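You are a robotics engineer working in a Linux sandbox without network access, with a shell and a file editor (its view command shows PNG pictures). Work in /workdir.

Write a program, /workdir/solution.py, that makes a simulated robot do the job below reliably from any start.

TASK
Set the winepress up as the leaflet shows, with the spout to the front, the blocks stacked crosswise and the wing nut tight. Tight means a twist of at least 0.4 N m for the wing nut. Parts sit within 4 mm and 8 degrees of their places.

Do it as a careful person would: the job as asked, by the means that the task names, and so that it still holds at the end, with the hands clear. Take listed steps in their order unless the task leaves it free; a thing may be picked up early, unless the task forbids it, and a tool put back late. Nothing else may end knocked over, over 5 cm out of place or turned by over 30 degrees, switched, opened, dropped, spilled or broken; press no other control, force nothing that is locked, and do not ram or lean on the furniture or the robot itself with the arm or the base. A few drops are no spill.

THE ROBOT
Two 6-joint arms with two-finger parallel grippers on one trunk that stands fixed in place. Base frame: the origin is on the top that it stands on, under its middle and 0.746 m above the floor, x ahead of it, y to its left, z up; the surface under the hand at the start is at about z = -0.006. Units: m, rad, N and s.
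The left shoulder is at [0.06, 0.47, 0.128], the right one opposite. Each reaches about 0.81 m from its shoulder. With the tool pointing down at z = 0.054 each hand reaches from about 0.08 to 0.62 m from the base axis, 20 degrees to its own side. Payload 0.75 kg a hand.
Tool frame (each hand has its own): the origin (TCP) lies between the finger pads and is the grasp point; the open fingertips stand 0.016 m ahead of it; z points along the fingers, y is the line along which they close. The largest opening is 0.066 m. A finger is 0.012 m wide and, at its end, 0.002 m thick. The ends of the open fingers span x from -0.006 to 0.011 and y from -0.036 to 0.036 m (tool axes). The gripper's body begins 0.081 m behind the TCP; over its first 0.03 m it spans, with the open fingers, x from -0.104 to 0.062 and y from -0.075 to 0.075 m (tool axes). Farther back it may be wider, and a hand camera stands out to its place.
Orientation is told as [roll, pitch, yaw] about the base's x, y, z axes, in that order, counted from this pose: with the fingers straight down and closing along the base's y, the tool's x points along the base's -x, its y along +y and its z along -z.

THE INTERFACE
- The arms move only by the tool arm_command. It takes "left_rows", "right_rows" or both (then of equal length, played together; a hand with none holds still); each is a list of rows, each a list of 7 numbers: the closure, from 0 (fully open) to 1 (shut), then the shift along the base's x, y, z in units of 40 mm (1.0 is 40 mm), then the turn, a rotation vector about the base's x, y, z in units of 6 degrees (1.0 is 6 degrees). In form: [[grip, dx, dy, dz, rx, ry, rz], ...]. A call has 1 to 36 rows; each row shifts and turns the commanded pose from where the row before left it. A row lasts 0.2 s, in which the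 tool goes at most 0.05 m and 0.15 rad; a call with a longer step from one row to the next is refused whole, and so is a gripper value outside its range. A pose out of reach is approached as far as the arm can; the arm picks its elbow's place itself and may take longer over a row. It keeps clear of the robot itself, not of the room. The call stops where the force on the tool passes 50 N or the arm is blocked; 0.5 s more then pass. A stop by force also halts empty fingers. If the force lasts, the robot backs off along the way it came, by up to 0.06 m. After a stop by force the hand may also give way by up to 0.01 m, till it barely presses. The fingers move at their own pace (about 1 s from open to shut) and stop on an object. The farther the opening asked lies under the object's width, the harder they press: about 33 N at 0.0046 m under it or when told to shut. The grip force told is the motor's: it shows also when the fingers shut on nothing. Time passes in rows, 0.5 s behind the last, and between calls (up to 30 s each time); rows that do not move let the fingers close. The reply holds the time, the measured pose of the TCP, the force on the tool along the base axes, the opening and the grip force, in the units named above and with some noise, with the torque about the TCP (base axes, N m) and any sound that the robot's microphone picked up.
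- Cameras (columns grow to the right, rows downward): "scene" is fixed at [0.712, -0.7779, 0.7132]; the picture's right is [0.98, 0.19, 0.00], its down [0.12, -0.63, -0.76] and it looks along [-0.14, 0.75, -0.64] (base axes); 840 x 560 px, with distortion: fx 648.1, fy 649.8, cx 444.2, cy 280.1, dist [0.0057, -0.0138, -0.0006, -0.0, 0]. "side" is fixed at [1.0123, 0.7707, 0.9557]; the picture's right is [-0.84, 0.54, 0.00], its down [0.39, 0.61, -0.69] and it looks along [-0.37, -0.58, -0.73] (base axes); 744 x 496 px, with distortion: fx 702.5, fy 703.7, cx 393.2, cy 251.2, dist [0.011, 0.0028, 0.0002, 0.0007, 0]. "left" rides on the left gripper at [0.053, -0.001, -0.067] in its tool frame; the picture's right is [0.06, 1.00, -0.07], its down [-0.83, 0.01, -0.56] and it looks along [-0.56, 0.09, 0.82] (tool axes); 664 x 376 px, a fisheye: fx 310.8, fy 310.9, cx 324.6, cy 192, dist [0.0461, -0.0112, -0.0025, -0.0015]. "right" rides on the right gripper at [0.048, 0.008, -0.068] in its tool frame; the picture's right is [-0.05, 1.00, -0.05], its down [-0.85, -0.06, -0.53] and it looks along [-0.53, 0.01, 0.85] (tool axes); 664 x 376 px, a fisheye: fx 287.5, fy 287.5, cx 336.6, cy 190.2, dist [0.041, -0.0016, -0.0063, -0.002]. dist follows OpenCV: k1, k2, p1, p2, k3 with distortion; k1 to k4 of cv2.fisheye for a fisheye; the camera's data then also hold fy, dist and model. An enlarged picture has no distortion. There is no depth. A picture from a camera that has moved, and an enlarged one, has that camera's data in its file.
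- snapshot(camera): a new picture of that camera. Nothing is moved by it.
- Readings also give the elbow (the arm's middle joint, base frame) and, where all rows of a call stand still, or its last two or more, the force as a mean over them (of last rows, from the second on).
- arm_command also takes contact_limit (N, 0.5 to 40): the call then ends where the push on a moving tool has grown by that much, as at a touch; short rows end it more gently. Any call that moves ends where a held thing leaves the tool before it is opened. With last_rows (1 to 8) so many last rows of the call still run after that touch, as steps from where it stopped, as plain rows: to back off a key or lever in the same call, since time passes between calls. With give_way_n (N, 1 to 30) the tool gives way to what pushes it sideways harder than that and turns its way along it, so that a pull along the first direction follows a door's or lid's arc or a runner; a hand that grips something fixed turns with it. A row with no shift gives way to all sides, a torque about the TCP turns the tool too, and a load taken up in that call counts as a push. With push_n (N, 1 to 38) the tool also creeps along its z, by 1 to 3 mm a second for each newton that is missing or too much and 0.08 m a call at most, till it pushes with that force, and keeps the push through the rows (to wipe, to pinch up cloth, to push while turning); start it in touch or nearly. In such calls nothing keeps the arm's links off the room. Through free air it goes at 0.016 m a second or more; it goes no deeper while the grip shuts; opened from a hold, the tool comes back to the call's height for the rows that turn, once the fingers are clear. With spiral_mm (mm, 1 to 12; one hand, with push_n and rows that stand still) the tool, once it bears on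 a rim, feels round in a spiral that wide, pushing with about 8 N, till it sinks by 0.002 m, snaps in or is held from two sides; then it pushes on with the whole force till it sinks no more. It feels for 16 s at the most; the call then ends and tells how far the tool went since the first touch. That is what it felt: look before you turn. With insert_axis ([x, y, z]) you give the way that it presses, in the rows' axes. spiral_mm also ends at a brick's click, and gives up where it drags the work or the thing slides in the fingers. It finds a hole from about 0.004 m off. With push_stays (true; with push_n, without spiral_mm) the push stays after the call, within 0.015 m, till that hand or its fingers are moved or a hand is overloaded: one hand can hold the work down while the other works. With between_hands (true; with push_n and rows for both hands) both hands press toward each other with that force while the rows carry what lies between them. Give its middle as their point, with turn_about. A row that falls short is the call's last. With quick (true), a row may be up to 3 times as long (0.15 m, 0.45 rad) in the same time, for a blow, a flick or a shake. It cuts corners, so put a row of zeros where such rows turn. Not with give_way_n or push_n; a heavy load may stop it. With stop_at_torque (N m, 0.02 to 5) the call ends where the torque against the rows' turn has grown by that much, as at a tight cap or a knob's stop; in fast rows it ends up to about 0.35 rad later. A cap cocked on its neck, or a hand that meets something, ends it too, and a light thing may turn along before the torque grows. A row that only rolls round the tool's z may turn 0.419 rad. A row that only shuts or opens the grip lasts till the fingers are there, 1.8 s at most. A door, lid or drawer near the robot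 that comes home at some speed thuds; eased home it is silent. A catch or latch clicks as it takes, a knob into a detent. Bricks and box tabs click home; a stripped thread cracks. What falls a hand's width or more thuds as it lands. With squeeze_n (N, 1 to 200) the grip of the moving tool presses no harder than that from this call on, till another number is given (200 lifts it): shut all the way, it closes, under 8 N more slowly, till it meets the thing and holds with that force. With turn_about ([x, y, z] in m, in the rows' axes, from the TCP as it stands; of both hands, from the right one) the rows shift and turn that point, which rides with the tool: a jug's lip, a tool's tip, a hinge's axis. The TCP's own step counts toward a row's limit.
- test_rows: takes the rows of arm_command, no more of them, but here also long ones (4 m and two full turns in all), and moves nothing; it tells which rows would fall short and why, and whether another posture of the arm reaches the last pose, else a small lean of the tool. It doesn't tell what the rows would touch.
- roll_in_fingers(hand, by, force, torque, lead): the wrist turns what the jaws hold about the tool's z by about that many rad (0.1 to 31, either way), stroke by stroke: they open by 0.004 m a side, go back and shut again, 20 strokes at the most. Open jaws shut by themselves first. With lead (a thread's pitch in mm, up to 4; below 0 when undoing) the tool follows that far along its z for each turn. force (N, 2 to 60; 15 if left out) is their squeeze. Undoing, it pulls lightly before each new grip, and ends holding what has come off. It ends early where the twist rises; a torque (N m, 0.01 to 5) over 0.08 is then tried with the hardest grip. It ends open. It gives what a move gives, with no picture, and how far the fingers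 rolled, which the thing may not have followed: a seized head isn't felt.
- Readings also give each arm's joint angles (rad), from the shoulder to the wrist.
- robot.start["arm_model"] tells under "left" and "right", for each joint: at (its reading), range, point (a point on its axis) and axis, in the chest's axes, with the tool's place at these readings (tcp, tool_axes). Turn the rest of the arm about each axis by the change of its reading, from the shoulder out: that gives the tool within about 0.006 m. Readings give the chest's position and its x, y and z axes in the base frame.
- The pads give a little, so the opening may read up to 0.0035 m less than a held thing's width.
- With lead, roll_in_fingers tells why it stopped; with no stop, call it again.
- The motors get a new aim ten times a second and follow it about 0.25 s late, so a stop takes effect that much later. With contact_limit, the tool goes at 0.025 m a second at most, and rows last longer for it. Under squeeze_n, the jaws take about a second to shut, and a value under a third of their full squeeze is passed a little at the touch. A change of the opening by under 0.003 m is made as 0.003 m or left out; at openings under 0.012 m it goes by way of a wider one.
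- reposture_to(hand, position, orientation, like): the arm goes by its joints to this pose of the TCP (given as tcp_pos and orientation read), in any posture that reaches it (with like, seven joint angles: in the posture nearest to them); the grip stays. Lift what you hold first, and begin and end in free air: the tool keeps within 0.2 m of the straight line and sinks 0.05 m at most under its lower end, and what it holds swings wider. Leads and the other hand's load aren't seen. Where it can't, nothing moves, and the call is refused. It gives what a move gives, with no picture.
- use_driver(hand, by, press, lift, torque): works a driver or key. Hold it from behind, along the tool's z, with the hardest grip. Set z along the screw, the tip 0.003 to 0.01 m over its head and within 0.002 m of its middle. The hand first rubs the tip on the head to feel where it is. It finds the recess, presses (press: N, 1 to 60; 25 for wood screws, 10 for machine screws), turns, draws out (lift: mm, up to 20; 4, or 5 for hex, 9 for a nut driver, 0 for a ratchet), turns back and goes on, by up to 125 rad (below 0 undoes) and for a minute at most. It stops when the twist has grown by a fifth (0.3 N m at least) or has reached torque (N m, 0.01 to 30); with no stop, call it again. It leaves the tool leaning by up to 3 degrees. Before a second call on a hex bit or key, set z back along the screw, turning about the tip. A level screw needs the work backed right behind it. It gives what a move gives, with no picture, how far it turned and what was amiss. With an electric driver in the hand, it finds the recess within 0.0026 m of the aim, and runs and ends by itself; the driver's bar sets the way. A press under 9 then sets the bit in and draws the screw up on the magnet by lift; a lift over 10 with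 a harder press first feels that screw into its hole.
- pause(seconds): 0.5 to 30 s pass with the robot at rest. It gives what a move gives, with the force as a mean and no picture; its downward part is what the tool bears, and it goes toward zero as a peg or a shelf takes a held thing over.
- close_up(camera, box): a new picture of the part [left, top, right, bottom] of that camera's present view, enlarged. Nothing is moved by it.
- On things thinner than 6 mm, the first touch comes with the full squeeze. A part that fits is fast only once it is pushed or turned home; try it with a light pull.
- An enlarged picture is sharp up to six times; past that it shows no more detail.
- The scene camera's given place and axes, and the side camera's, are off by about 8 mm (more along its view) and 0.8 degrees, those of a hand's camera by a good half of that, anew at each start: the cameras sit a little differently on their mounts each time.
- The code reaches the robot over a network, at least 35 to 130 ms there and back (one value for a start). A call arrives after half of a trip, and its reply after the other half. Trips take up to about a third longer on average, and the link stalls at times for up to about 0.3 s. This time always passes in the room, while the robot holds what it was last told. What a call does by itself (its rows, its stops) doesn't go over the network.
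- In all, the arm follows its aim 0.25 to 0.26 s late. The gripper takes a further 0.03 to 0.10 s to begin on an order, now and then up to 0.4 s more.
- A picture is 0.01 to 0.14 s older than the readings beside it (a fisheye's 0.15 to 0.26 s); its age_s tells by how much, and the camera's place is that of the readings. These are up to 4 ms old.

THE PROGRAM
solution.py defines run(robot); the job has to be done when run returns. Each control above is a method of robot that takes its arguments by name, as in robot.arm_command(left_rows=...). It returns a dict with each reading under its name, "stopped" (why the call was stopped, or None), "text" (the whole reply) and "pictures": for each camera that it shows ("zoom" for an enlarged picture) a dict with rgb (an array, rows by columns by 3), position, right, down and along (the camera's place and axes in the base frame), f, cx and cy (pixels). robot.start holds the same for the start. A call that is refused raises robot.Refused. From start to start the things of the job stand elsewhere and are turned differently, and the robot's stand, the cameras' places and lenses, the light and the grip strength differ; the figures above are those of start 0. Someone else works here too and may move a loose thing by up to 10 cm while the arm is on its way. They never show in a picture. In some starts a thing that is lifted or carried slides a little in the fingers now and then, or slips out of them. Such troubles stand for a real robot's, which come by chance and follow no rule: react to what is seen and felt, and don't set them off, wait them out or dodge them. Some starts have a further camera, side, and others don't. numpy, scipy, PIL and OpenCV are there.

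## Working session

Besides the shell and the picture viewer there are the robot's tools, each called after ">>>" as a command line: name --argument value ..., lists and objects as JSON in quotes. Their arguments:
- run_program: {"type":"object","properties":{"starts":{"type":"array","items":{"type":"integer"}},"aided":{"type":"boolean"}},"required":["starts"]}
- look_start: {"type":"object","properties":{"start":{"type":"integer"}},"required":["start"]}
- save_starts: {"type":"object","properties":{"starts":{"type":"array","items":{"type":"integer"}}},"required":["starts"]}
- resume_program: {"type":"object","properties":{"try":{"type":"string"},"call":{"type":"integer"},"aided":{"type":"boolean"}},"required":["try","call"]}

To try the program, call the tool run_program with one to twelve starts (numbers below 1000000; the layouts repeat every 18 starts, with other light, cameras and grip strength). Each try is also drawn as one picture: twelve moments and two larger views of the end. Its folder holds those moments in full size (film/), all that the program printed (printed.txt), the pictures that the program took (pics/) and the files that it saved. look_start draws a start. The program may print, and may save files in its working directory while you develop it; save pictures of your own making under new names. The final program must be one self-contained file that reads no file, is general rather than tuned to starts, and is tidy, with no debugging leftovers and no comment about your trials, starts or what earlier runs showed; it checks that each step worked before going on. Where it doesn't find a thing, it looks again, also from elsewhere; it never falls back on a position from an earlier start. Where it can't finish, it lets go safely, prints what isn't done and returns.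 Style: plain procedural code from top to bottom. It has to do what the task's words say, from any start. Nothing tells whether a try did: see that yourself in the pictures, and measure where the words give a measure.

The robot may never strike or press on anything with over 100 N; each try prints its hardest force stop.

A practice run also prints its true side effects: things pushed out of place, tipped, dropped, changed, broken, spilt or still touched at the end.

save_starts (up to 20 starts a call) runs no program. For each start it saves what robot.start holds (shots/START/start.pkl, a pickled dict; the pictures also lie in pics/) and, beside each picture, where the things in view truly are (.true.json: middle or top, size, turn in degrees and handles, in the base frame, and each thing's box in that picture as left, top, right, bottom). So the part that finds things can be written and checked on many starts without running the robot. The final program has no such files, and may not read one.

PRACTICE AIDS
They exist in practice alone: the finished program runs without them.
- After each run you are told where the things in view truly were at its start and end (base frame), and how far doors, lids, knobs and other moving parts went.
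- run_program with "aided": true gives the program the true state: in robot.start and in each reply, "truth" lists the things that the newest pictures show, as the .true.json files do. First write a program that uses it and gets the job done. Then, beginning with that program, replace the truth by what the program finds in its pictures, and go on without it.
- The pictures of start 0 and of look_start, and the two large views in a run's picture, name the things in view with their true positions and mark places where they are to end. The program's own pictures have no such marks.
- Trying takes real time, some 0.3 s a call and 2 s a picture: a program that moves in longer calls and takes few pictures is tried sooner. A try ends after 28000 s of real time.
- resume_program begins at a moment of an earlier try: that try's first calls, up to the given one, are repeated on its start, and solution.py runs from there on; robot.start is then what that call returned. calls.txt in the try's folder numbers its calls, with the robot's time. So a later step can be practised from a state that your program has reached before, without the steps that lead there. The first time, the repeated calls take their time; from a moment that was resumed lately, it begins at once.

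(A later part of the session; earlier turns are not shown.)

```bash
cd /workdir && W=150 ./lg 030_start56 132 275 'PICK|PLAN|SITS|JUMP|put_|hold_out|PRINT|RECOVER|sinks False' | uniq -f2 | head -40; W=150 ./lg 030_start56 256 268 | head -30
```

```text
c136 SITS True basket [1.3 -0.8 -0.0 0.1 -0.0 0.1] | basket true [-1.5 -1.4 36.3] y-180 t0 err [0.2 0.5 -0.3] y0 t0
c136 PLAN 5.6 right m 2 [376.5 -103.3 2.8]
c139 PICK m 2 right at [510.7 -363.1 -2.3] grip [23.7 0.0 20.4] tilt 0 wall 695
c149 PLAN 5.5 right m 2 [376.5 -103.2 3.0 ]
c149 put_down
c161 PLAN 1.9 left m 2 goal
c164 PICK m 2 left at [376.4 -103.1 3.1] grip [23.7 10.4 20.4] tilt 45 wall 780
c176 PLAN 3.9 left m 2 goal
c176 put_on
c201 SITS False m 2 [-1.1 2.4 0.3 -1.3 -0.4 -2.1] | m 2 true [4.7 -1.2 90.7] y-2 t0 err [-1.8 1.4 -0.8] y-0 t1
c201 PLAN 4.0 left m 2 goal
c203 PICK m 2 left at [468.0 73.7 93.6] grip [23.7 10.4 20.4] tilt 30 wall 932
c212 PLAN 2.2 left m 2 goal
c212 put_on
c235 SITS True m 2 [0.2 -0.1 -0.2 -0.2 0.1 -0.1] | m 2 true [-0.1 -0.4 90.7] y0 t0 err [-0.1 0.2 -0.8] y-0 t0
c235 PLAN 8.4 right m 1 [371.0 0.4 260.0 ]
c238 PICK m 1 right at [611.0 -351.5 2.1] grip [23.7 20.9 20.4] tilt 52 wall 1052
c247 PLAN 8.1 right m 1 [371.0 0.4 260.0 ]
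c247 hold_out
c251 PLAN 5.8 left m 1 goal
c251 PICK m 1 left at [370.8 1.4 259.4] grip [23.7 -20.9 20.4] tilt 61 wall 1097
c261 PLAN 6.2 left m 1 goal
c264 put_on
c264 PRINT Mishap: no free way for the left arm.
c264 RECOVER
c264 PLAN 7.7 left m 1 goal
c264 put_on
c264 PRINT Mishap: no free way for the left arm.
c264 RECOVER
c264 PLAN 9.2 left m 1 goal
c264 put_on
c264 PRINT Mishap: no free way for the left arm.
c264 RECOVER
c264 PLAN 10.7 left m 1 goal
c264 put_on
c264 PRINT Mishap: no free way for the left arm.
c264 RECOVER
c264 PLAN 12.2 left m 1 goal
c264 put_on
c264 PRINT Mishap: no free way for the left arm.
c256 glide left [-0.5 -0.6 -1.4 -0.1 -0.1 -0.2]
c257 shut left 0.0121
c260 glide right [-1.4 -1.4 8.2 0.7 -0.8 -0.0 ]
c261 look left m1:65 | m 1 true [-32.9 114.8 256.7] y72 t1 err [-0.1 0.1 -0.6] y0 t1
c261 PLAN 6.2 left m 1 goal
c263 travel right [-3.2 -3.8 15.8 -0.4 -2.0 0.4]
c264 look right stand:56 pan:55 basket:55 m2:53 b1:70 b2:61 b4:60 nut:71 m1:74 | m 1 true [-32.9 114.8 256.7] y72 t1 err [-0.1 0.1 -0.4] y0 t0
c264 put_on
c264 PRINT Mishap: no free way for the left arm.
c264 RECOVER
c264 SURVEY missing [] s 0.950/0.951 [1.0 -0.0 -2.] front -0 wall 1143
c264 STEP m
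c264 PLAN 7.7 left m 1 goal
c264 put_on
c264 PRINT Mishap: no free way for the left arm.
c264 RECOVER
c264 SURVEY missing [] s 0.950/0.951 [1.0 -0.0 -2.] front -0 wall 1151
c264 STEP m
c264 PLAN 9.2 left m 1 goal
c264 put_on
c264 PRINT Mishap: no free way for the left arm.
c264 RECOVER
c264 SURVEY missing [] s 0.950/0.951 [1.0 -0.0 -2.] front -0 wall 1158
c264 STEP m
c264 PLAN 10.7 left m 1 goal
c264 put_on
c264 PRINT Mishap: no free way for the left arm.
c264 RECOVER
c264 SURVEY missing [] s 0.950/0.951 [1.0 -0.0 -2.] front -0 wall 1165
c264 STEP m
```

```bash
cd /workdir && export OMP_NUM_THREADS=1 OPENBLAS_NUM_THREADS=1; cat > tmp/t24.py <<'E'
exec(open('/workdir/dev/off.py').read())
restore('030_start56',264); name='moon 1'; hand='left'; state['tried']=[]
goal=[g for s in vacant('moon') for g in s][0]
pose=eased(hand,holding(hand,on_stand(goal@frame(.012*X),.027+.018)))
start,end,tree=read_joints(hand),joints_for(hand,pose),obstacles(name)
print(start,end,read_joints('right'),tool('right')[:3,3],place('stand')[:3,3])
ends=np.array([start,end]); print(least_room(hand,ends,.012,tree)*1e3,[arms_apart(hand,e[None],read_joints('right')) for e in ends])
p=route(hand,[start,end],.012); print(least_room(hand,p,.012,tree)*1e3)
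for k in known(THINGS[1:]):
    if k!=name:
        t=cKDTree(apply(place(k),skin(k))); r=least_room(hand,p,.012,t)*1e3
        if r.min()<25: print(k,r)
for j in ends: print([ (len(w),(tool(hand,w[-1])[:3,3]-tool(hand,j)[:3,3]).round(2)) for w in exits(hand,j,tree)])
E
python3 tmp/t24.py;  W=150 ./lg 030_start56 176 201 | grep -v "look scene"
```

```text
[-0.77  0.11  1.59 -0.98  0.84  1.32] [-1.16  0.77  0.93  1.12  1.41 -1.6 ] [ 0.94 -0.26  1.69 -0.05  1.08  0.01] [ 0.3  -0.16  0.31] [0.47 0.07 0.  ]
[30.    9.79] [np.float64(0.17635217142898604), np.float64(0.09375942192248334)]
[30.   30.   30.   30.   30.   30.   30.   30.   30.   30.   30.   30.   30.   30.   30.   30.   30.   30.   30.   30.   30.   30.   30.   29.28 24.35 20.4  14.44  8.59  2.71  0.63  1.02  0.71  0.21  0.64  0.35  0.44
  0.14  0.3   0.39  0.19  0.22  0.45  0.33  0.57  0.74  0.92  0.79  0.87  1.68  3.79  6.14  7.92  9.79]
leaflet [30.   30.   30.   30.   30.   30.   30.   30.   30.   30.   30.   30.   30.   30.   30.   30.   30.   30.   30.   30.   30.   30.   30.   30.   30.   30.   30.   30.   30.   30.   30.   30.   30.   30.   30.   30.
 30.   30.   30.   30.   30.   30.   30.   30.   30.   30.   30.   30.   30.   29.22 25.45 21.68 17.93]
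stand [30.   30.   30.   30.   30.   30.   30.   30.   30.   30.   30.   30.   30.   30.   30.   30.   30.   30.   30.   30.   30.   30.   30.   30.   30.   30.   30.   30.   30.   30.   30.   27.75 22.28 17.15 12.39  8.49
  4.33  0.83  1.85  1.25  0.6   1.21  1.25  0.75  0.9   1.3   0.79  0.87  1.68  3.79  6.14  7.92  9.79]
pan [30.   30.   30.   30.   30.   30.   30.   30.   30.   30.   30.   30.   30.   30.   30.   30.   30.   30.   30.   30.   30.   30.   30.   29.28 24.35 20.4  17.64 15.36 14.5  14.34 16.31 16.69 18.56 19.15 15.81 13.68
 13.7  14.34 15.19 17.58 20.84 25.12 29.66 30.   30.   30.   30.   30.   30.   30.   30.   30.   30.  ]
basket [30.   30.   30.   30.   30.   30.   30.   30.   30.   30.   30.   30.   30.   30.   30.   30.   30.   30.   30.   30.   30.   30.   30.   30.   25.82 20.47 14.44  8.59  2.71  0.63  1.02  0.71  0.21  0.64  0.35  0.44
  0.14  0.43  0.56  0.19  0.22  0.45  0.33  0.57  0.74  0.92  1.84  1.43  5.47 10.69 16.21 22.34 28.52]
moon 2 [30.   30.   30.   30.   30.   30.   30.   30.   30.   30.   30.   30.   30.   30.   30.   30.   30.   30.   30.   30.   30.   30.   30.   30.   30.   28.03 23.22 18.48 13.9   9.66  6.14  3.04  1.3   0.87  0.68  0.49
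  0.84  0.3   0.39  0.25  0.95  0.94  3.18  1.56  3.54  6.69  9.85 13.29 17.76 22.78 27.57 30.   30.  ]
[(1, array([0., 0., 0.])), (2, array([ 0.  , -0.  ,  0.04])), (2, array([ 0. , -0. ,  0.1])), (2, array([-0.01,  0.01,  0.16])), (2, array([-0.07,  0.06,  0.22])), (2, array([-0.17,  0.16,  0.28])), (2, array([-0.  ,  0.03,  0.03])), (3, array([-0.  ,  0.03,  0.07])), (3, array([-0.  ,  0.03,  0.13])), (3, array([-0.03,  0.06,  0.19])), (3, array([-0.11,  0.12,  0.25])), (2, array([-0.  ,  0.05,  0.01])), (3, array([-0.  ,  0.05,  0.05])), (3, array([-0.  ,  0.05,  0.11])), (3, array([-0.  ,  0.05,  0.17])), (3, array([-0.06,  0.1 ,  0.23])), (3, array([-0.17,  0.18,  0.29])), (2, array([-0.  ,  0.08,  0.01])), (3, array([-0.  ,  0.08,  0.05])), (3, array([-0.  ,  0.08,  0.11])), (3, array([-0.  ,  0.08,  0.17])), (3, array([-0.05,  0.12,  0.23])), (3, array([-0.16,  0.19,  0.29]))]
[(1, array([0., 0., 0.])), (2, array([-0.01,  0.02,  0.04])), (2, array([-0.02,  0.04,  0.1 ])), (2, array([-0.03,  0.07,  0.16])), (2, array([-0.05,  0.11,  0.22])), (2, array([-0.07,  0.16,  0.28])), (2, array([-0.03, -0.01,  0.03])), (3, array([-0.04,  0.02,  0.07])), (3, array([-0.05,  0.04,  0.13])), (3, array([-0.07,  0.08,  0.19])), (3, array([-0.09,  0.13,  0.25])), (3, array([-0.11,  0.19,  0.31])), (2, array([-0.05, -0.02,  0.01])), (3, array([-0.05,  0.  ,  0.05])), (3, array([-0.06,  0.03,  0.11])), (3, array([-0.07,  0.06,  0.17])), (3, array([-0.09,  0.1 ,  0.23])), (3, array([-0.11,  0.16,  0.29])), (2, array([-0.08,  0.02,  0.01])), (3, array([-0.08,  0.02,  0.05])), (3, array([-0.08,  0.02,  0.11])), (3, array([-0.09,  0.05,  0.17])), (3, array([-0.11,  0.09,  0.23])), (3, array([-0.12,  0.15,  0.29]))]
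c176 look left m2:67 nut:70 | m 2 true [-136.3 142.6 36.7] y-108 t1 err [-0.6 -0.2 -0.8] y-0 t1
c176 PLAN 3.9 left m 2 goal
c176 put_on
c178 travel left [1.4 -1.9 6.1 2.7 -0.5 0.2]
c181 look left m2:64 stand:65 basket:65 b1:79 b2:81 b3:80 b4:65 plate:65 nut:71 | m 2 true [10.4 -0.8 141.7] y0 t3 err [0.1 -0.3 -0.6] y0 t3
c181 look right stand:73 pan:71 basket:73 b1:86 b2:74 m2:63 | m 2 true [10.4 -0.8 141.7] y0 t3 err [0.2 -0.1 -0.4] y0 t3
c181 line_up
c182 glide left [-0.6 -0.9 -4.2 0.4 0.2 -0.2]
c183 glide left [-1.1 -0.6 0.2 0.1 0.0 -0.1]
c184 glide left [-0.7 -0.2 0.2 -0.0 0.0 -0.1]
c187 look left m2:65 basket:64 b1:80 b2:70 b3:60 b4:68 plate:62 nut:68 stand:64 | m 2 true [-0.7 0.9 118.7] y0 t0 err [-0.3 -0.0 -1.2] y-0 t0
c187 look right stand:74 pan:74 basket:70 m2:66 | m 2 true [-0.7 0.9 118.7] y0 t0 err [-0.2 -0.0 -1.0 ] y0 t0
c188 glide left [-0.5 0.3 -0.4 0.2 0.1 0.2]
c190 look left m2:56 pan:76 basket:66 b1:77 b2:67 b3:73 b4:55 plate:65 nut:68 stand:76 | m 2 true [0.2 0.5 100.7] y0 t0 err [-0.5 -0.1 -1.0 ] y0 t0
c190 look right stand:75 pan:75 basket:66 m2:57 | m 2 true [0.2 0.5 100.7] y0 t0 err [-0.4 0.0 -0.9] y0 t0
c190 sinks True 10.0
c191 glide left [0.1 -1.0 -1.5 -0.0 0.4 0.3]
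c193 look left m2:57 pan:78 basket:69 b1:80 b2:71 b3:79 b4:52 plate:63 nut:65 stand:78 | m 2 true [-1.0 -0.1 90.7] y0 t0 err [0.0 0.5 -0.1] y0 t0
c193 look right stand:75 pan:75 basket:67 m2:48 | m 2 true [-1.0 -0.1 90.7] y0 t0 err [0.1 0.7 -0.1] y0 t0
c193 sinks True 2.0
c194 glide left [0.8 -0.5 1.0 -0.2 -0.5 0.1]
c195 glide left [0.6 0.4 1.1 0.1 -0.6 -0.4]
c195 let_go
c198 glide left [0.4 -1.0 2.7 -0.3 0.4 -0.2]
c201 look left stand:59 pan:59 basket:48 m2:58 b1:77 b2:79 b3:70 b4:68 plate:58 nut:63 | m 2 true [4.7 -1.2 90.7] y-2 t0 err [-2.5 0.6 -0.9] y0 t1
c201 look right stand:69 pan:69 basket:29 m2:57 b1:81 b2:73 b4:82 | m 2 true [4.7 -1.2 90.7] y-2 t0 err [-2.1 2.4 0.3] y-0 t1
c201 SITS False m 2 [-1.1 2.4 0.3 -1.3 -0.4 -2.1] | m 2 true [4.7 -1.2 90.7] y-2 t0 err [-1.8 1.4 -0.8] y-0 t1
c201 PLAN 4.0 left m 2 goal
```

```bash
cd /workdir && export OMP_NUM_THREADS=1 OPENBLAS_NUM_THREADS=1; cat > tmp/t24.py <<'E'
exec(open('/workdir/dev/off.py').read())
restore('030_start56',264); name='moon 1'; hand='left'; state['tried']=[]
goal=[g for s in vacant('moon') for g in s][0]
pose=eased(hand,holding(hand,on_stand(goal@frame(.012*X),.027+.018)))
start,end,tree=read_joints(hand),joints_for(hand,pose),obstacles(name)
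np.set_printoptions(precision=0)
for j in (start,end):
  for w in exits(hand,j,tree)[:6]:
    p=route(hand,w,.012); print(len(p),least_room(hand,p,.012,tree)*1e3,'%.3f'%arms_apart(hand,p[2::3],read_joints('right')))
for a,b in ((3,3),(4,4),(2,3),(5,5)):
    p=route(hand,[exits(hand,start,tree)[a][-1],exits(hand,end,tree)[b][-1]],.012); print(least_room(hand,p,.012,tree).min()*1e3,'%.3f'%arms_apart(hand,p[2::3],read_joints('right')))
E
python3 tmp/t24.py; python3 dev/show.py raw cols=3 w=560 030_start56 192 193 199 200 201 187
```

```text
1 [30.] 1.000
4 [30. 30. 30. 30.] 0.174
9 [30. 30. 30. 30. 30. 30. 30. 30. 30.] 0.168
14 [30. 30. 30. 30. 30. 30. 30. 30. 30. 30. 30. 30. 30. 30.] 0.166
21 [30. 30. 30. 30. 30. 30. 30. 30. 30. 30. 30. 30. 30. 30. 30. 30. 30. 30. 30. 30. 30.] 0.175
31 [30. 30. 30. 30. 30. 30. 30. 30. 30. 30. 30. 30. 30. 30. 30. 30. 30. 30. 30. 30. 30. 30. 30. 30. 30. 30. 30. 30. 30. 30. 30.] 0.177
1 [10.] 1.000
4 [6. 3. 0. 0.] 0.089
10 [ 7.  4.  2.  1.  1.  0.  4. 13. 23. 30.] 0.087
15 [ 7.  4.  2.  1.  0.  2. 11. 22. 30. 30. 30. 30. 30. 30. 30.] 0.086
22 [ 7.  5.  2.  1.  0.  1. 10. 20. 30. 30. 30. 30. 30. 30. 30. 30. 30. 30. 30. 30. 30. 30.] 0.085
29 [ 7.  5.  2.  1.  0.  2. 12. 22. 30. 30. 30. 30. 30. 30. 30. 30. 30. 30. 30. 30. 30. 30. 30. 30. 30. 30. 30. 30. 30.] 0.085
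30.0 0.138
30.0 0.164
18.216707887131022 0.134
30.0 0.212
```

View /workdir/tmp/a.png

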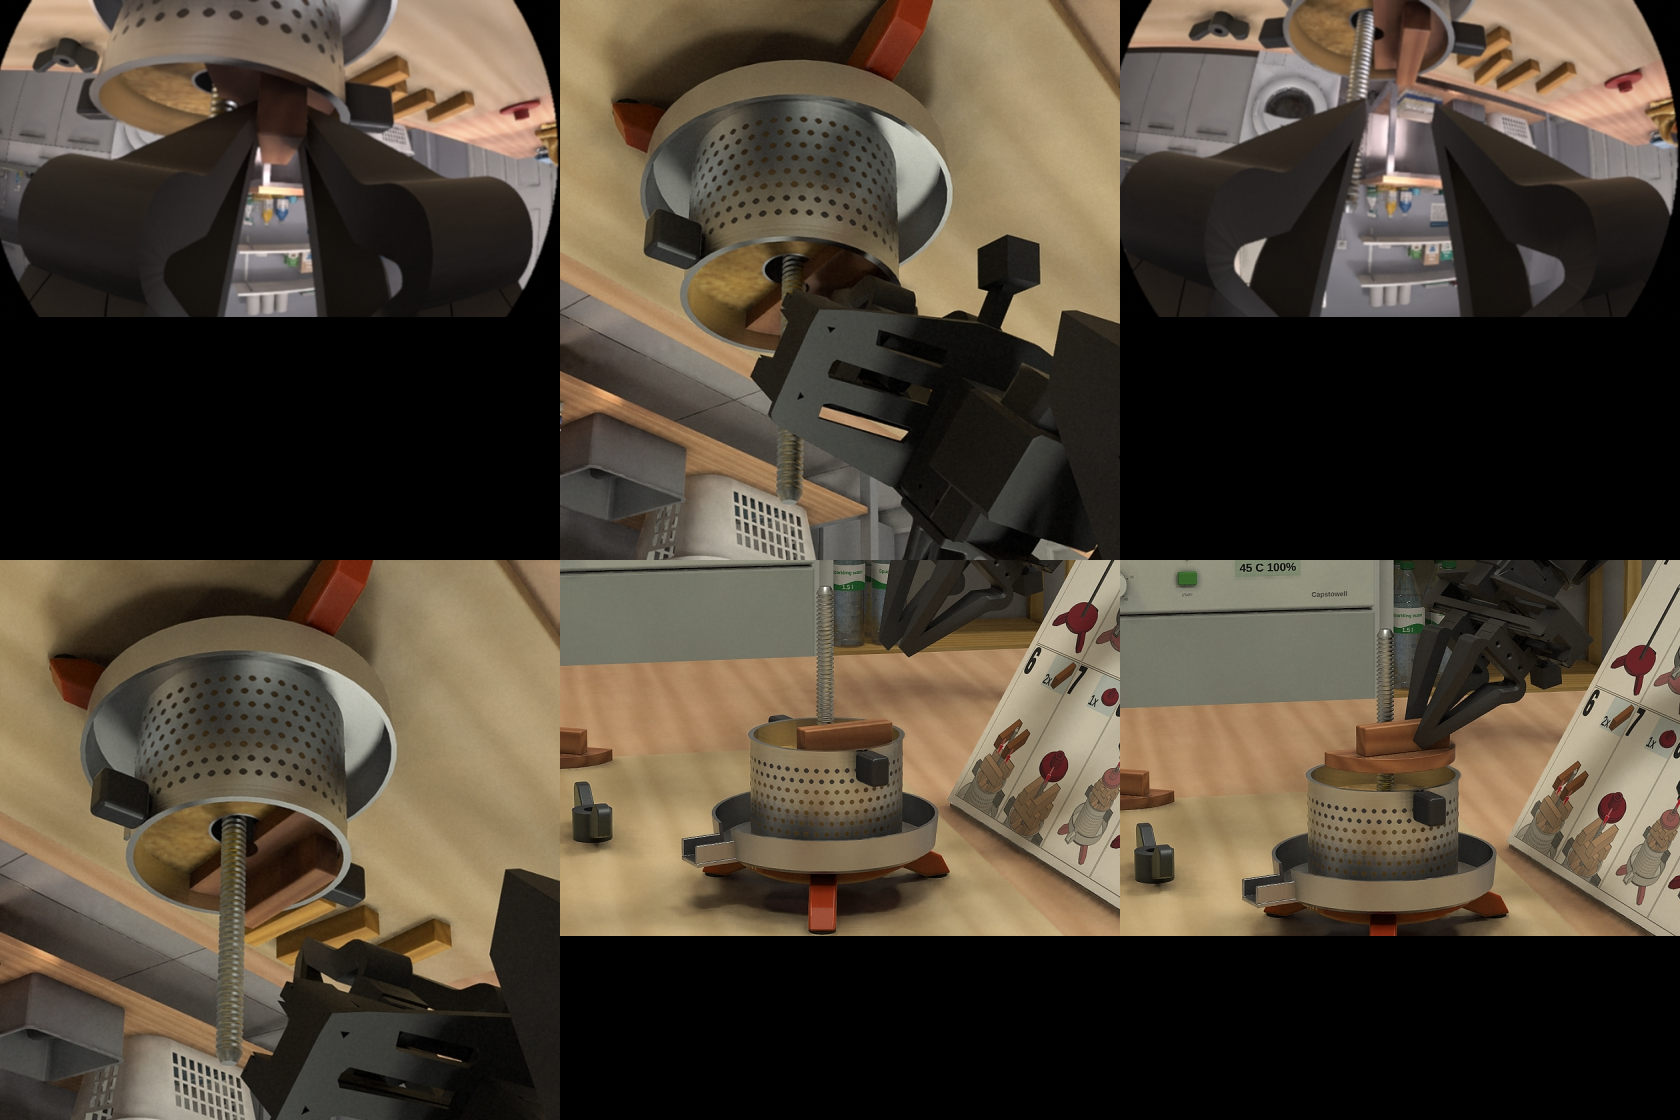

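```bash
cd /workdir && export OMP_NUM_THREADS=1 OPENBLAS_NUM_THREADS=1; cat > tmp/t25.py <<'E'
exec(open('/workdir/dev/off.py').read())
import re
np.set_printoptions(precision=1)
FS=SHAPES['finger+']['skin']; 
for run in sorted(glob.glob('runs/'+sys.argv[1]+'*')):
  run=run[5:]; L=open(f'runs/{run}/log.txt').read().split('\n'); R={c:(kw,r) for c,kw,r,h in rows(run)}
  for i,l in enumerate(L):
    if 'let_go' in l and any('sinks' in k for k in L[i-7:i]):
        c=int(l.split()[0][1:]); p=max(int(f[-8:-4]) for f in glob.glob(f'runs/{run}/p0*.pkl') if int(f[-8:-4])<=c)
        restore(run,p); h=[h for h in HANDS if held(h)][0]; n=held(h)
        if n not in LOOSE_FITS: continue
        t0=[k for k in L[i-9:i] if ' true ' in k][-1].split('true')[1].split(' t')[0]; t1=[k for k in L[i:i+9] if ' true ' in k]
        if not t1: continue
        t1=t1[0].split('true')[1].split(' t')[0]; v=lambda t:np.array(re.findall(r'-?[\d.]+',t),float)
        state['reply']=R[c][1]; o=[]
        for gap in (reading(h,'finger_gap'),opening_for(n)):
            P=FS+Y*gap/2; P=apply(tool(h),np.r_[P,P*[1,-1,1]])
            o+=[cKDTree(apply(place(k),skin(k))).query(P)[0].min()*1e3 for k in ('stand','basket')]
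        d=v(t1)-v(t0); print(run[-2:],c,n[:2],'tilt %2.0f'%(np.arccos(-tool(h)[2,2])/DEG),np.array(o),'gap %.1f'%(R[c+2][1][h+'_finger_gap']*1e3),'moved',d[:2],wrapped(d[3],360),'end',v(t1)[:2],'!'*int(norm(d[:2])/1.5))
E
python3 tmp/t25.py 030
```

```text
54 161 mo tilt 45 [8.9 3.9 4.3 0.7] gap 24.7 moved [ 0.  -0.6] 1.0 end [-0.6 -0.9] 
54 193 mo tilt 50 [7.5 6.2 2.3 2.4] gap 24.7 moved [0. 1.] 0.0 end [-0.   0.3] 
54 223 bl tilt 37 [18.8 13.3 16.9 12.7] gap 30.4 moved [0. 0.] 1.0 end [ 0.  19.7] 
54 272 bl tilt 45 [10.9 19.   8.4 16.2] gap 30.4 moved [-1.  0.] 0.0 end [ -0.7 -20.3] 
54 307 bl tilt 52 [11.4 32.9  8.3 31.8] gap 30.4 moved [-1.   0.1] 0.0 end [20.7 -0.6] 
54 337 bl tilt 37 [19.6 34.2 17.6 34. ] gap 30.4 moved [1. 2.] 0.0 end [-20.3   1.1] !
55 195 mo tilt 45 [7.  4.9 2.6 1.2] gap 25.0 moved [-3.1 -0.3] 1.0 end [-2.7 -0.4] !!
55 237 mo tilt 61 [10.6  1.7  5.2  0.6] gap 24.7 moved [-2.9  1.2] 0.0 end [-3.6  0.2] !!
55 291 mo tilt 61 [14.1  0.4  9.6  0.1] gap 24.7 moved [5.  0.4] -2.0 end [2.5 1.5] !!!
55 327 mo tilt 61 [8.8 3.8 3.5 1.7] gap 24.8 moved [-1.   0.1] 0.0 end [-0.6 -0. ] 
55 363 mo tilt 45 [7.  4.8 2.4 1.6] gap 25.0 moved [-1.1 -1. ] 0.0 end [-1.6  0. ] 
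55 394 bl tilt 30 [19.9 14.  17.8 14.3] gap 30.6 moved [0.2 2. ] 0.0 end [-0.7 21.1] !
55 428 bl tilt 52 [11.8 17.5  8.3 15.5] gap 30.6 moved [-0.2 -2. ] 0.0 end [ -0.6 -23.1] !
55 462 bl tilt 52 [11.2 34.1  8.2 33.1] gap 30.6 moved [-1.1 -0.9] 0.0 end [20.4 -0.9] 
55 511 bl tilt 52 [10.5 36.7  7.4 34.9] gap 30.6 moved [-1.   0.1] 0.0 end [-21.7  -0.2] 
56 195 mo tilt 45 [7.8 3.5 3.2 0.6] gap 24.9 moved [ 5.7 -1.1] -2.0 end [ 4.7 -1.2] !!!
56 229 mo tilt 30 [6.3 6.6 2.2 3. ] gap 25.1 moved [0. 0.] 0.0 end [-0.1 -0.4] 
56 314 mo tilt 53 [8.4 1.3 3.1 0.7] gap 25.1 moved [-3.8  1.3] 0.0 end [-2.5  1.7] !!
56 353 mo tilt 50 [5.6 4.  1.3 0.8] gap 25.1 moved [3.2 0. ] 0.0 end [1.3 0.4] !!
56 384 bl tilt 27 [11.2 17.   9.6 14.9] gap 30.8 moved [ 0.9 -3.4] 0.0 end [ -0.4 -22.9] !!
56 416 bl tilt 27 [10.3 16.7  9.  14.6] gap 30.8 moved [-0.3 -0.9] 0.0 end [-0.3 20.4] 
56 445 bl tilt 52 [11.9 34.5  9.3 33.4] gap 30.8 moved [-0.9  0.3] 0.0 end [20.1 -0.4] 
56 493 bl tilt 61 [11.2 35.   8.3 32.8] gap 30.8 moved [ 1.  -0.3] 1.0 end [-20.1  -0.3] 
57 168 mo tilt 37 [5.6 7.2 2.  3.2] gap 25.7 moved [ 2.  -0.1] 0.0 end [ 1.4 -0.8] !
57 204 mo tilt 45 [10.5  5.3  6.   0.8] gap 25.7 moved [ 1. -1.] 0.0 end [ 1.6 -0.3] 
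57 280 bl tilt 52 [11.9 19.5  8.6 17.2] gap 31.8 moved [ 2.  -0.1] 1.0 end [ 2.2 22.9] !
57 396 mo tilt 39 [7.3 5.2 3.4 1.4] gap 25.7 moved [0. 0.] 0.0 end [-0.6 -0.7] 
57 430 mo tilt 37 [7.8 4.9 4.1 0.6] gap 25.7 moved [ 3.9 -0.8] -1.0 end [ 3.5 -1. ] !!
57 470 mo tilt 45 [7.4 6.4 3.2 3. ] gap 26.0 moved [-2.   0.6] -1.0 end [-0.4 -0.2] !
57 500 bl tilt 45 [12.1 18.4  9.4 16.2] gap 31.8 moved [-0.1 -1.9] 0.0 end [ 0.1 21.1] !
57 582 bl tilt 52 [22.5 17.1 20.3 16.9] gap 31.8 moved [1.1 1. ] 1.0 end [  0.9 -22. ] 
57 615 bl tilt 52 [13.  37.2  9.5 35.5] gap 31.8 moved [ 2.9 -1.1] 1.0 end [24.  -0.2] !!
57 646 bl tilt 37 [13.  37.5 10.8 36.8] gap 31.8 moved [ 2.  -0.1] -1.0 end [-21.1  -0.9] !
58 185 mo tilt 45 [15.2  2.8 10.9  0.6] gap 25.4 moved [ 0.4 -2. ] 0.0 end [-0.1 -0.9] !
58 278 mo tilt 45 [9.1 4.1 4.7 0.8] gap 25.4 moved [ 0.2 -1. ] 0.0 end [ 1.8 -0.2] 
58 310 bl tilt 37 [11.7 17.2  9.3 15.4] gap 31.3 moved [-0.2  1. ] 0.0 end [-0.5 21.6] 
58 364 bl tilt 53 [10.1 19.5  6.7 16.9] gap 31.3 moved [0. 0.] 0.0 end [ -1.1 -21.2] 
58 396 bl tilt 27 [21.  34.4 19.6 34.3] gap 31.3 moved [0.9 0.2] 0.0 end [21.5  0.1] 
58 432 bl tilt 52 [11.  36.1  7.8 34.8] gap 31.3 moved [ 0.3 -2. ] 0.0 end [-20.9  -1.3] !
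59 168 mo tilt 45 [6.9 7.4 2.2 3.5] gap 25.5 moved [ 0.9 -2.4] -1.0 end [ 2.1 -0.1] !
59 234 mo tilt 43 [15.   7.8 11.9  5.1] gap 25.5 moved [ 0.1 -1.1] 5.0 end [-1.3 -0.5] 
59 287 bl tilt 52 [11.1 17.2  8.  14.1] gap 31.2 moved [ 0. -1.] 0.0 end [ -1.4 -21.5] 
59 321 bl tilt 53 [12.5 18.5  9.4 16.2] gap 31.2 moved [-1.  -0.9] 0.0 end [-0.9 21.6] 
59 366 bl tilt 53 [ 9.5 36.9  6.6 35.1] gap 31.2 moved [-1.1 -1. ] -1.0 end [19.3 -1.2] 
59 420 bl tilt 62 [20.8 34.8 18.6 34.1] gap 31.2 moved [-1.   0.1] 0.0 end [-21.7  -0.7] 
```

```bash
cd /workdir && export OMP_NUM_THREADS=1 OPENBLAS_NUM_THREADS=1; f(){ W=400 ./lg $1 $2 $3 | sed -E 's/(look [a-z]+) .*\|/\1 |/' | cut -c1-140 | grep -vE "SURVEY|STEP|RECOVER|mass"; echo; }; f 030_start57 210 242; f 030_start57 506 545; f 030_start58 191 222
```

```text
c210 look right | m 1 true [1.6 -0.3 94.0 ] y0 t0 err [-0.2 -0.3 0.9] y-1 t0
c210 look left | m 1 true [1.6 -0.3 94.0 ] y0 t0 err [-0.1 0.2 0.7] y-1 t0
c210 look scene | m 1 true [1.6 -0.3 94.0 ] y0 t0 err [-0.2 0.3 0.7] y-1 t0
c210 SITS True m 1 [1.4 0.3 -0.2 -0.1 -0.0 -0.5] | m 1 true [1.6 -0.3 94.0 ] y0 t0 err [-0.2 0.3 0.7] y-1 t0
c210 SITS True m 2 [-0.1 -0.4 -0.1 -0.0 -0.3 0.0 ] | m 2 true [0.3 -1.3 94.0 ] y-179 t0 err [-0.5 1.3 0.7] y-1 t0
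c210 PLAN 4.6 left b 1 goal
c212 travel right [0.5 0.5 3.8 -0.3 -0.5 0.5]
c213 look right | m 1 true [1.6 -0.3 94.0 ] y0 t0 err [-0.1 0.4 0.7] y-0 t0
c213 PICK b 1 left at [543.7 119.1 5.1] grip [-22.0 0.0 11.5] tilt 30 wall 987
c215 travel left [-1.7 1.8 -8.8 1.1 2.2 0.5]
c216 look left | b 1 true [130.8 107.3 0.0 ] y-3 t0 err [0.0 -0.3 -0.2] y-1 t0
c217 glide left [1.1 -4.6 13.7 -1.5 -1.2 -0.2]
c218 glide left [1.4 -5.2 13.0 -1.9 -1.0 0.1]
c219 glide left [1.0 -4.8 13.0 -1.9 -0.9 0.4]
c220 glide left [0.6 -4.7 12.6 -2.0 -0.7 0.7]
c221 glide left [0.6 -3.8 13.2 -1.6 -0.8 0.6]
c222 glide left [1.3 -10.1 37.1 -3.4 -2.4 -0.3]
c223 glide left [1.8 -10.1 37.3 -3.4 -2.6 -0.2]
c224 glide left [2.5 -10.9 36.9 -3.5 -2.4 -0.2]
c225 glide left [4.6 -4.2 24.5 -2.3 -1.7 0.8]
c226 glide left [4.7 -4.6 24.0 -2.6 -1.6 0.8]
c227 shut left 0.0
c227 PRINT Mishap: the fingers did not close on the b.
c229 glide left [0.3 -2.2 7.5 -0.7 0.0 -0.1]
c229 PLAN 4.7 left b 1 [427.9 174.0 5.2]
c229 PICK b 1 left at [543.4 119.1 5.1] grip [-0.0 0.0 11.5] tilt 27 wall 1104
c231 travel left [-0.8 0.0 1.9 1.9 2.2 1.3]
c232 look left | b 1 true [130.9 108.3 0.0 ] y-3 t0 err [-0.1 -1.3 -0.2] y-1 t0
c234 glide left [-1.4 -0.7 -4.0 0.2 0.4 -0.0 ]
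c235 glide left [-0.4 0.0 -0.8 0.4 -0.0 -0.1]
c236 glide left [-3.0 -0.2 -2.7 0.3 0.5 -0.1]
c237 glide left [0.9 -2.4 4.8 -0.5 -0.7 -0.1]
c238 glide left [-1.3 0.0 0.9 -0.1 -0.2 -0.1]
c239 shut left 0.0187
c240 glide left [2.6 -1.0 4.2 -0.1 -0.3 0.2]
c241 look left | b 1 true [133.8 107.2 29.0 ] y-3 t0 err [-0.1 -1.4 0.3] y-1 t0
c241 PLAN 3.8 left b 1 [427.9 174.0 5.2]
c241 put_down
c242 travel left [-1.1 0.3 4.1 -0.5 2.0 -0.1]

c506 look left | b 2 true [0.1 21.1 124.0 ] y1 t0 err [-0.5 0.2 1.3] y-1 t0
c506 look right | b 2 true [0.1 21.1 124.0 ] y1 t0 err [0.0 0.2 1.0 ] y-1 t0
c506 look scene | b 2 true [0.1 21.1 124.0 ] y1 t0 err [-0.0 0.2 1.0 ] y-1 t0
c506 SITS True b 2 [0.1 -0.8 -0.1 -0.1 0.0 0.4] | b 2 true [0.1 21.1 124.0 ] y1 t0 err [-0.0 0.2 1.0 ] y-1 t0
c506 PLAN 1.9 left b 3 goal
c506 PICK b 3 left at [544.8 200.9 4.9] grip [-22.0 0.0 11.5] tilt 52 wall 2092
c508 travel left [-3.6 0.7 1.3 -0.4 0.2 -0.4]
c509 look left | b 3 true [136.1 189.2 0.0 ] y-5 t0 err [1.2 -1.1 -0.4] y-1 t0
c511 glide left [-0.5 2.2 -1.0 0.2 0.0 -0.2]
c512 glide left [1.6 0.5 1.2 -0.6 -0.1 0.1]
c513 glide left [1.1 0.7 0.2 0.0 -0.2 0.2]
c514 shut left 0.0
c514 PRINT Mishap: the fingers did not close on the b.
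c516 glide left [1.1 1.3 1.0 -0.3 -0.1 0.1]
c516 PLAN 3.3 left b 3 goal
c517 travel right [-0.3 -0.7 2.1 -0.3 0.1 0.2]
c518 look right | b 3 true [51.6 143.5 0.0 ] y-5 t0 err [85.5 44.8 -0.4] y-1 t0
c518 PICK b 3 left at [544.5 200.9 4.9] grip [-32.0 -0.0 11.5] tilt 52 wall 2119
c520 travel left [0.7 -0.2 0.3 0.4 -0.2 -0.0 ]
c521 look left | b 3 true [51.6 143.5 0.0 ] y-5 t0 err [85.5 44.8 -0.4] y-1 t0
c521 JUMP b 3 [9.7 10.4 25.1 -0.0 12.7 0.5]
c521 look left | b 3 true [146.8 298.8 0.0 ] y-141 t0 err [3.7 -100.8 24.5] y-44 t13
c523 glide left [0.4 -0.5 -2.7 0.2 0.3 0.0 ]
c524 glide left [-1.5 -0.4 -1.4 0.3 0.0 0.0 ]
c525 glide left [-0.5 -0.1 -0.0 0.0 0.3 -0.2]
c526 shut left 0.0
c526 PRINT Mishap: the fingers did not close on the b.
c527 PLAN 1.0 left b 3 goal
c528 travel right [0.4 1.8 -2.4 -0.2 0.4 -0.1]
c529 look right | b 3 true [146.8 298.8 0.0 ] y-141 t0 err [3.4 -100.6 24.5] y-44 t13
c529 PICK b 3 left at [555.2 211.4 30.0 ] grip [-22.0 -0.0 11.5] tilt 61 wall 2138
c531 travel left [1.0 0.3 1.0 0.2 -0.4 -0.6]
c532 look left | b 3 true [146.8 298.8 0.0 ] y-141 t0 err [3.4 -100.6 24.5] y-44 t13
c532 JUMP b 3 [11.7 5.5 12.9 -1.5 12.2 -4.0 ]
c532 look left | b 3 true [146.8 298.8 0.0 ] y-141 t0 err [18.3 -96.1 36.5] y-50 t25
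c534 glide left [-0.6 0.8 -2.6 0.0 0.2 0.3]
c535 glide left [-0.4 0.9 0.1 0.2 0.4 0.1]
c536 shut left 0.0
c536 PRINT Mishap: the fingers did not close on the b.
c537 PLAN 1.0 left b 3 goal
c537 PICK b 3 left at [567.7 216.8 42.7] grip [-22.0 -0.0 11.5] tilt 61 wall 2151
c539 travel left [2.9 -1.0 2.5 -0.3 -0.6 0.1]
c540 look left | b 3 true [146.8 298.8 0.0 ] y-141 t0 err [18.3 -96.1 36.5] y-50 t25
c542 look left | b 3 true [146.8 298.8 0.0 ] y-141 t0 err [18.3 -96.1 36.4] y-50 t25
c542 look scene | b 3 true [146.8 298.8 0.0 ] y-141 t0 err [18.1 -96.0 36.4] y-49 t25
c542 PRINT Mishap: the b is not where it was.
c543 travel left [3.2 -2.4 -1.1 0.2 -0.2 0.1]
c545 travel left [-1.1 0.9 5.4 -0.5 0.2 0.1]

c191 look left | m 2 true [-0.1 -0.9 92.9] y-180 t0 err [-0.6 0.5 -0.5] y0 t0
c191 look right | m 2 true [-0.1 -0.9 92.9] y-180 t0 err [-0.6 0.4 -0.3] y0 t0
c191 look scene | m 2 true [-0.1 -0.9 92.9] y-180 t0 err [-0.5 0.2 -0.4] y0 t0
c191 SITS True m 2 [0.4 -0.7 0.0 0.0 -0.1 0.3] | m 2 true [-0.1 -0.9 92.9] y-180 t0 err [-0.5 0.2 -0.4] y0 t0
c191 PLAN 8.2 right m 1 [376.4 -162.6 5.7]
c193 travel left [0.1 -3.7 9.3 -1.0 0.6 0.2]
c194 look left | m 2 true [-0.1 -0.9 92.9] y-180 t0 err [-0.5 0.2 -0.4] y0 t0
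c194 PICK m 1 right at [593.2 -429.7 -6.8] grip [24.3 0.0 20.9] tilt 15 wall 859
c195 travel right [-2.1 -1.7 -7.5 0.0 0.4 -0.3]
c196 look right | m 1 true [-440.3 -209.9 -11.1] y31 t0 err [-1.0 1.3 -1.3] y-1 t0
c198 glide right [-2.3 -1.1 -5.3 -0.3 0.8 0.1]
c199 glide right [0.6 0.7 2.2 -0.1 -0.2 0.0 ]
c200 glide right [-0.8 0.7 -2.1 0.0 -0.1 0.4]
c201 glide right [-2.2 -0.2 -2.5 -0.1 0.2 0.2]
c202 glide right [0.7 0.4 1.2 0.1 0.1 -0.2]
c203 shut right 0.0
c203 PRINT Mishap: the fingers did not close on the m.
c205 glide right [2.4 0.8 -2.8 0.5 0.4 -0.1]
c205 PLAN 9.0 right m 1 [376.3 -162.6 5.8]
c205 PICK m 1 right at [593.1 -429.5 -6.7] grip [24.3 21.4 20.9] tilt 0 wall 882
c207 travel right [-0.0 -0.5 -3.4 -0.1 0.2 0.2]
c208 look right | m 1 true [-486.5 -153.7 -11.1] y25 t0 err [44.1 -52.7 -1.3] y5 t0
c210 look right | m 1 true [-486.5 -153.7 -11.1] y25 t0 err [44.1 -52.7 -1.3] y5 t0
c210 look scene | m 1 true [-486.5 -153.7 -11.1] y25 t0 err [44.0 -52.7 -1.3] y5 t0
c210 PRINT Mishap: the m is not where it was.
c211 travel left [2.4 0.7 -6.3 0.8 0.4 -0.0 ]
c213 travel left [1.3 -0.3 2.5 -0.4 0.4 0.5]
c215 travel right [1.3 2.9 0.6 -1.3 -0.4 0.0 ]
c217 travel right [0.2 0.5 4.1 0.4 -0.3 -0.1]
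c221 look left stand:65 pan:47 basket:65 m2:55 b1:78 b2:79 b3:75 b4:80 plate:61 nut:64 
c221 look left stand:65 pan:56 basket:47 b1:76 b2:64 b3:76 b4:65 plate:72 
c221 look right stand:69 pan:49 basket:69 m2:58 b1:62 b2:62 b3:74 b4:71 nut:73 
c221 look right stand:71 pan:71 
c221 PLAN 8.1 right m 1 [376.2 -162.6 5.8]
c222 travel left [0.3 2.9 -0.5 -0.1 0.6 0.1]
```

```bash
cd /workdir && export OMP_NUM_THREADS=1 OPENBLAS_NUM_THREADS=1; cat > tmp/t26.py <<'E'
exec(open('/workdir/dev/off.py').read())
run,p,h=sys.argv[1],int(sys.argv[2]),sys.argv[3]; np.set_printoptions(precision=1)
restore(run,p); R={c:(kw,r) for c,kw,r,_ in rows(run)}
for c in map(int,sys.argv[4:]):
    state['reply']=R[c][1]; q=read_joints(h); C,r=body(h,q,reading(h,'finger_gap')); o=[]
    for k in known(THINGS[1:]):
        P=apply(place(k),skin(k)); d,i=cKDTree(P).query(C); j=(d-r).argmin()
        if (d-r).min()<.025: o.append(f"{k} {(d-r).min()*1e3:.0f} at tool {apply(inverse(tool(h)),P[i[j]])*1e3}")
    print(c,reading(h,'ft_force'),reading(h,'torque'),*o)
E
python3 tmp/t26.py 030_start57 216 left 215 217 219 221 222 224 225; python3 dev/show.py raw cols=3 w=560 030_start57 213 216 232; ls runs/030_start57/film | head -20;  W=400 ./lg 030_start57 286 361 'PICK|SITS|JUMP|sinks F|PLAN'| cut -c1-130
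```

```text
215 [-12.1  10.9   1.1] [0.3 0.3 0.2] basket 15 at tool [-19.   70.5 -56.6] moon 1 9 at tool [-11.2  81.7 -65.9]
217 [-12.4   9.2  11.4] [-0.7  0.7 -0.2] pan 23 at tool [-36.7  47.9 -23.2] basket 3 at tool [-17.2  73.1 -74.3] moon 1 3 at tool [-17.   77.2 -86.7]
219 [ 3.3 -4.4  8.6] [-1.1  0.3 -0.4] pan 23 at tool [-37.   47.3 -23.5] basket 4 at tool [-16.7  74.5 -74. ] moon 1 4 at tool [-17.9  76.9 -87.1]
221 [  7.4 -10.   11.2] [-0.7  0.7  0.1] pan 23 at tool [-36.7  48.2 -23.3] basket 4 at tool [-17.9  73.3 -74.8] moon 1 4 at tool [-17.9  77.3 -87.1]
222 [-4.   0.  24.2] [-1.2  0.9 -0.5] pan 23 at tool [-36.1  47.8 -23.5] basket 4 at tool [-18.4  72.1 -75.5] moon 1 4 at tool [-19.9  74.1 -88.8]
224 [-4.2  0.7 20.4] [-1.   0.8 -0.4] pan 23 at tool [-37.1  47.  -24.3] basket 4 at tool [-19.5  71.4 -76.2] moon 1 5 at tool [-21.   73.4 -89.6]
225 [-4.6  5.5 12.4] [-1.   0.6 -0.3] pan 17 at tool [-37.5  48.  -39.5] basket 2 at tool [-16.2  76.3 -89.4] moon 1 9 at tool [-21.1  77.9 -97.5]
00_0s.png
01_75s.png
02_137s.png
03_195s.png
04_279s.png
05_391s.png
06_615s.png
07_843s.png
08_1056s.png
09_1237s.png
10_1525s.png
11_1715s.png
c286 JUMP m 2 [0.7 -0.2 0.0 0.1 -0.1 -12.5]
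c286 JUMP m 1 [1.0 -0.4 -0.2 0.2 -0.6 -12.8]
c286 SITS True b 1 [1.1 0.5 -0.1 0.1 0.0 0.4] | b 1 true [2.2 22.9 124.0 ] y1 t0 err [-1.1 -0.5 0.9] y-1 t0
c286 PLAN 0.7 right b 1 goal
c289 PICK b 1 right at [418.9 27.6 130.1] grip [-22.0 -0.0 11.5] tilt 61 wall 1338
c298 PLAN 0.0 right b 1 goal
c309 PLAN 1.5 right m 2 goal
c311 PICK m 2 right at [419.7 4.0 100.2] grip [25.0 11.0 21.5] tilt 37 wall 1427
c321 PLAN 3.5 right m 2 goal
c336 sinks False 2.0
c344 JUMP m 1 [-1.8 1.2 -0.0 -0.0 0.7 1.4]
c350 sinks False 2.0
c360 sinks False 2.0
c361 PLAN 4.0 right m 2 goal
```

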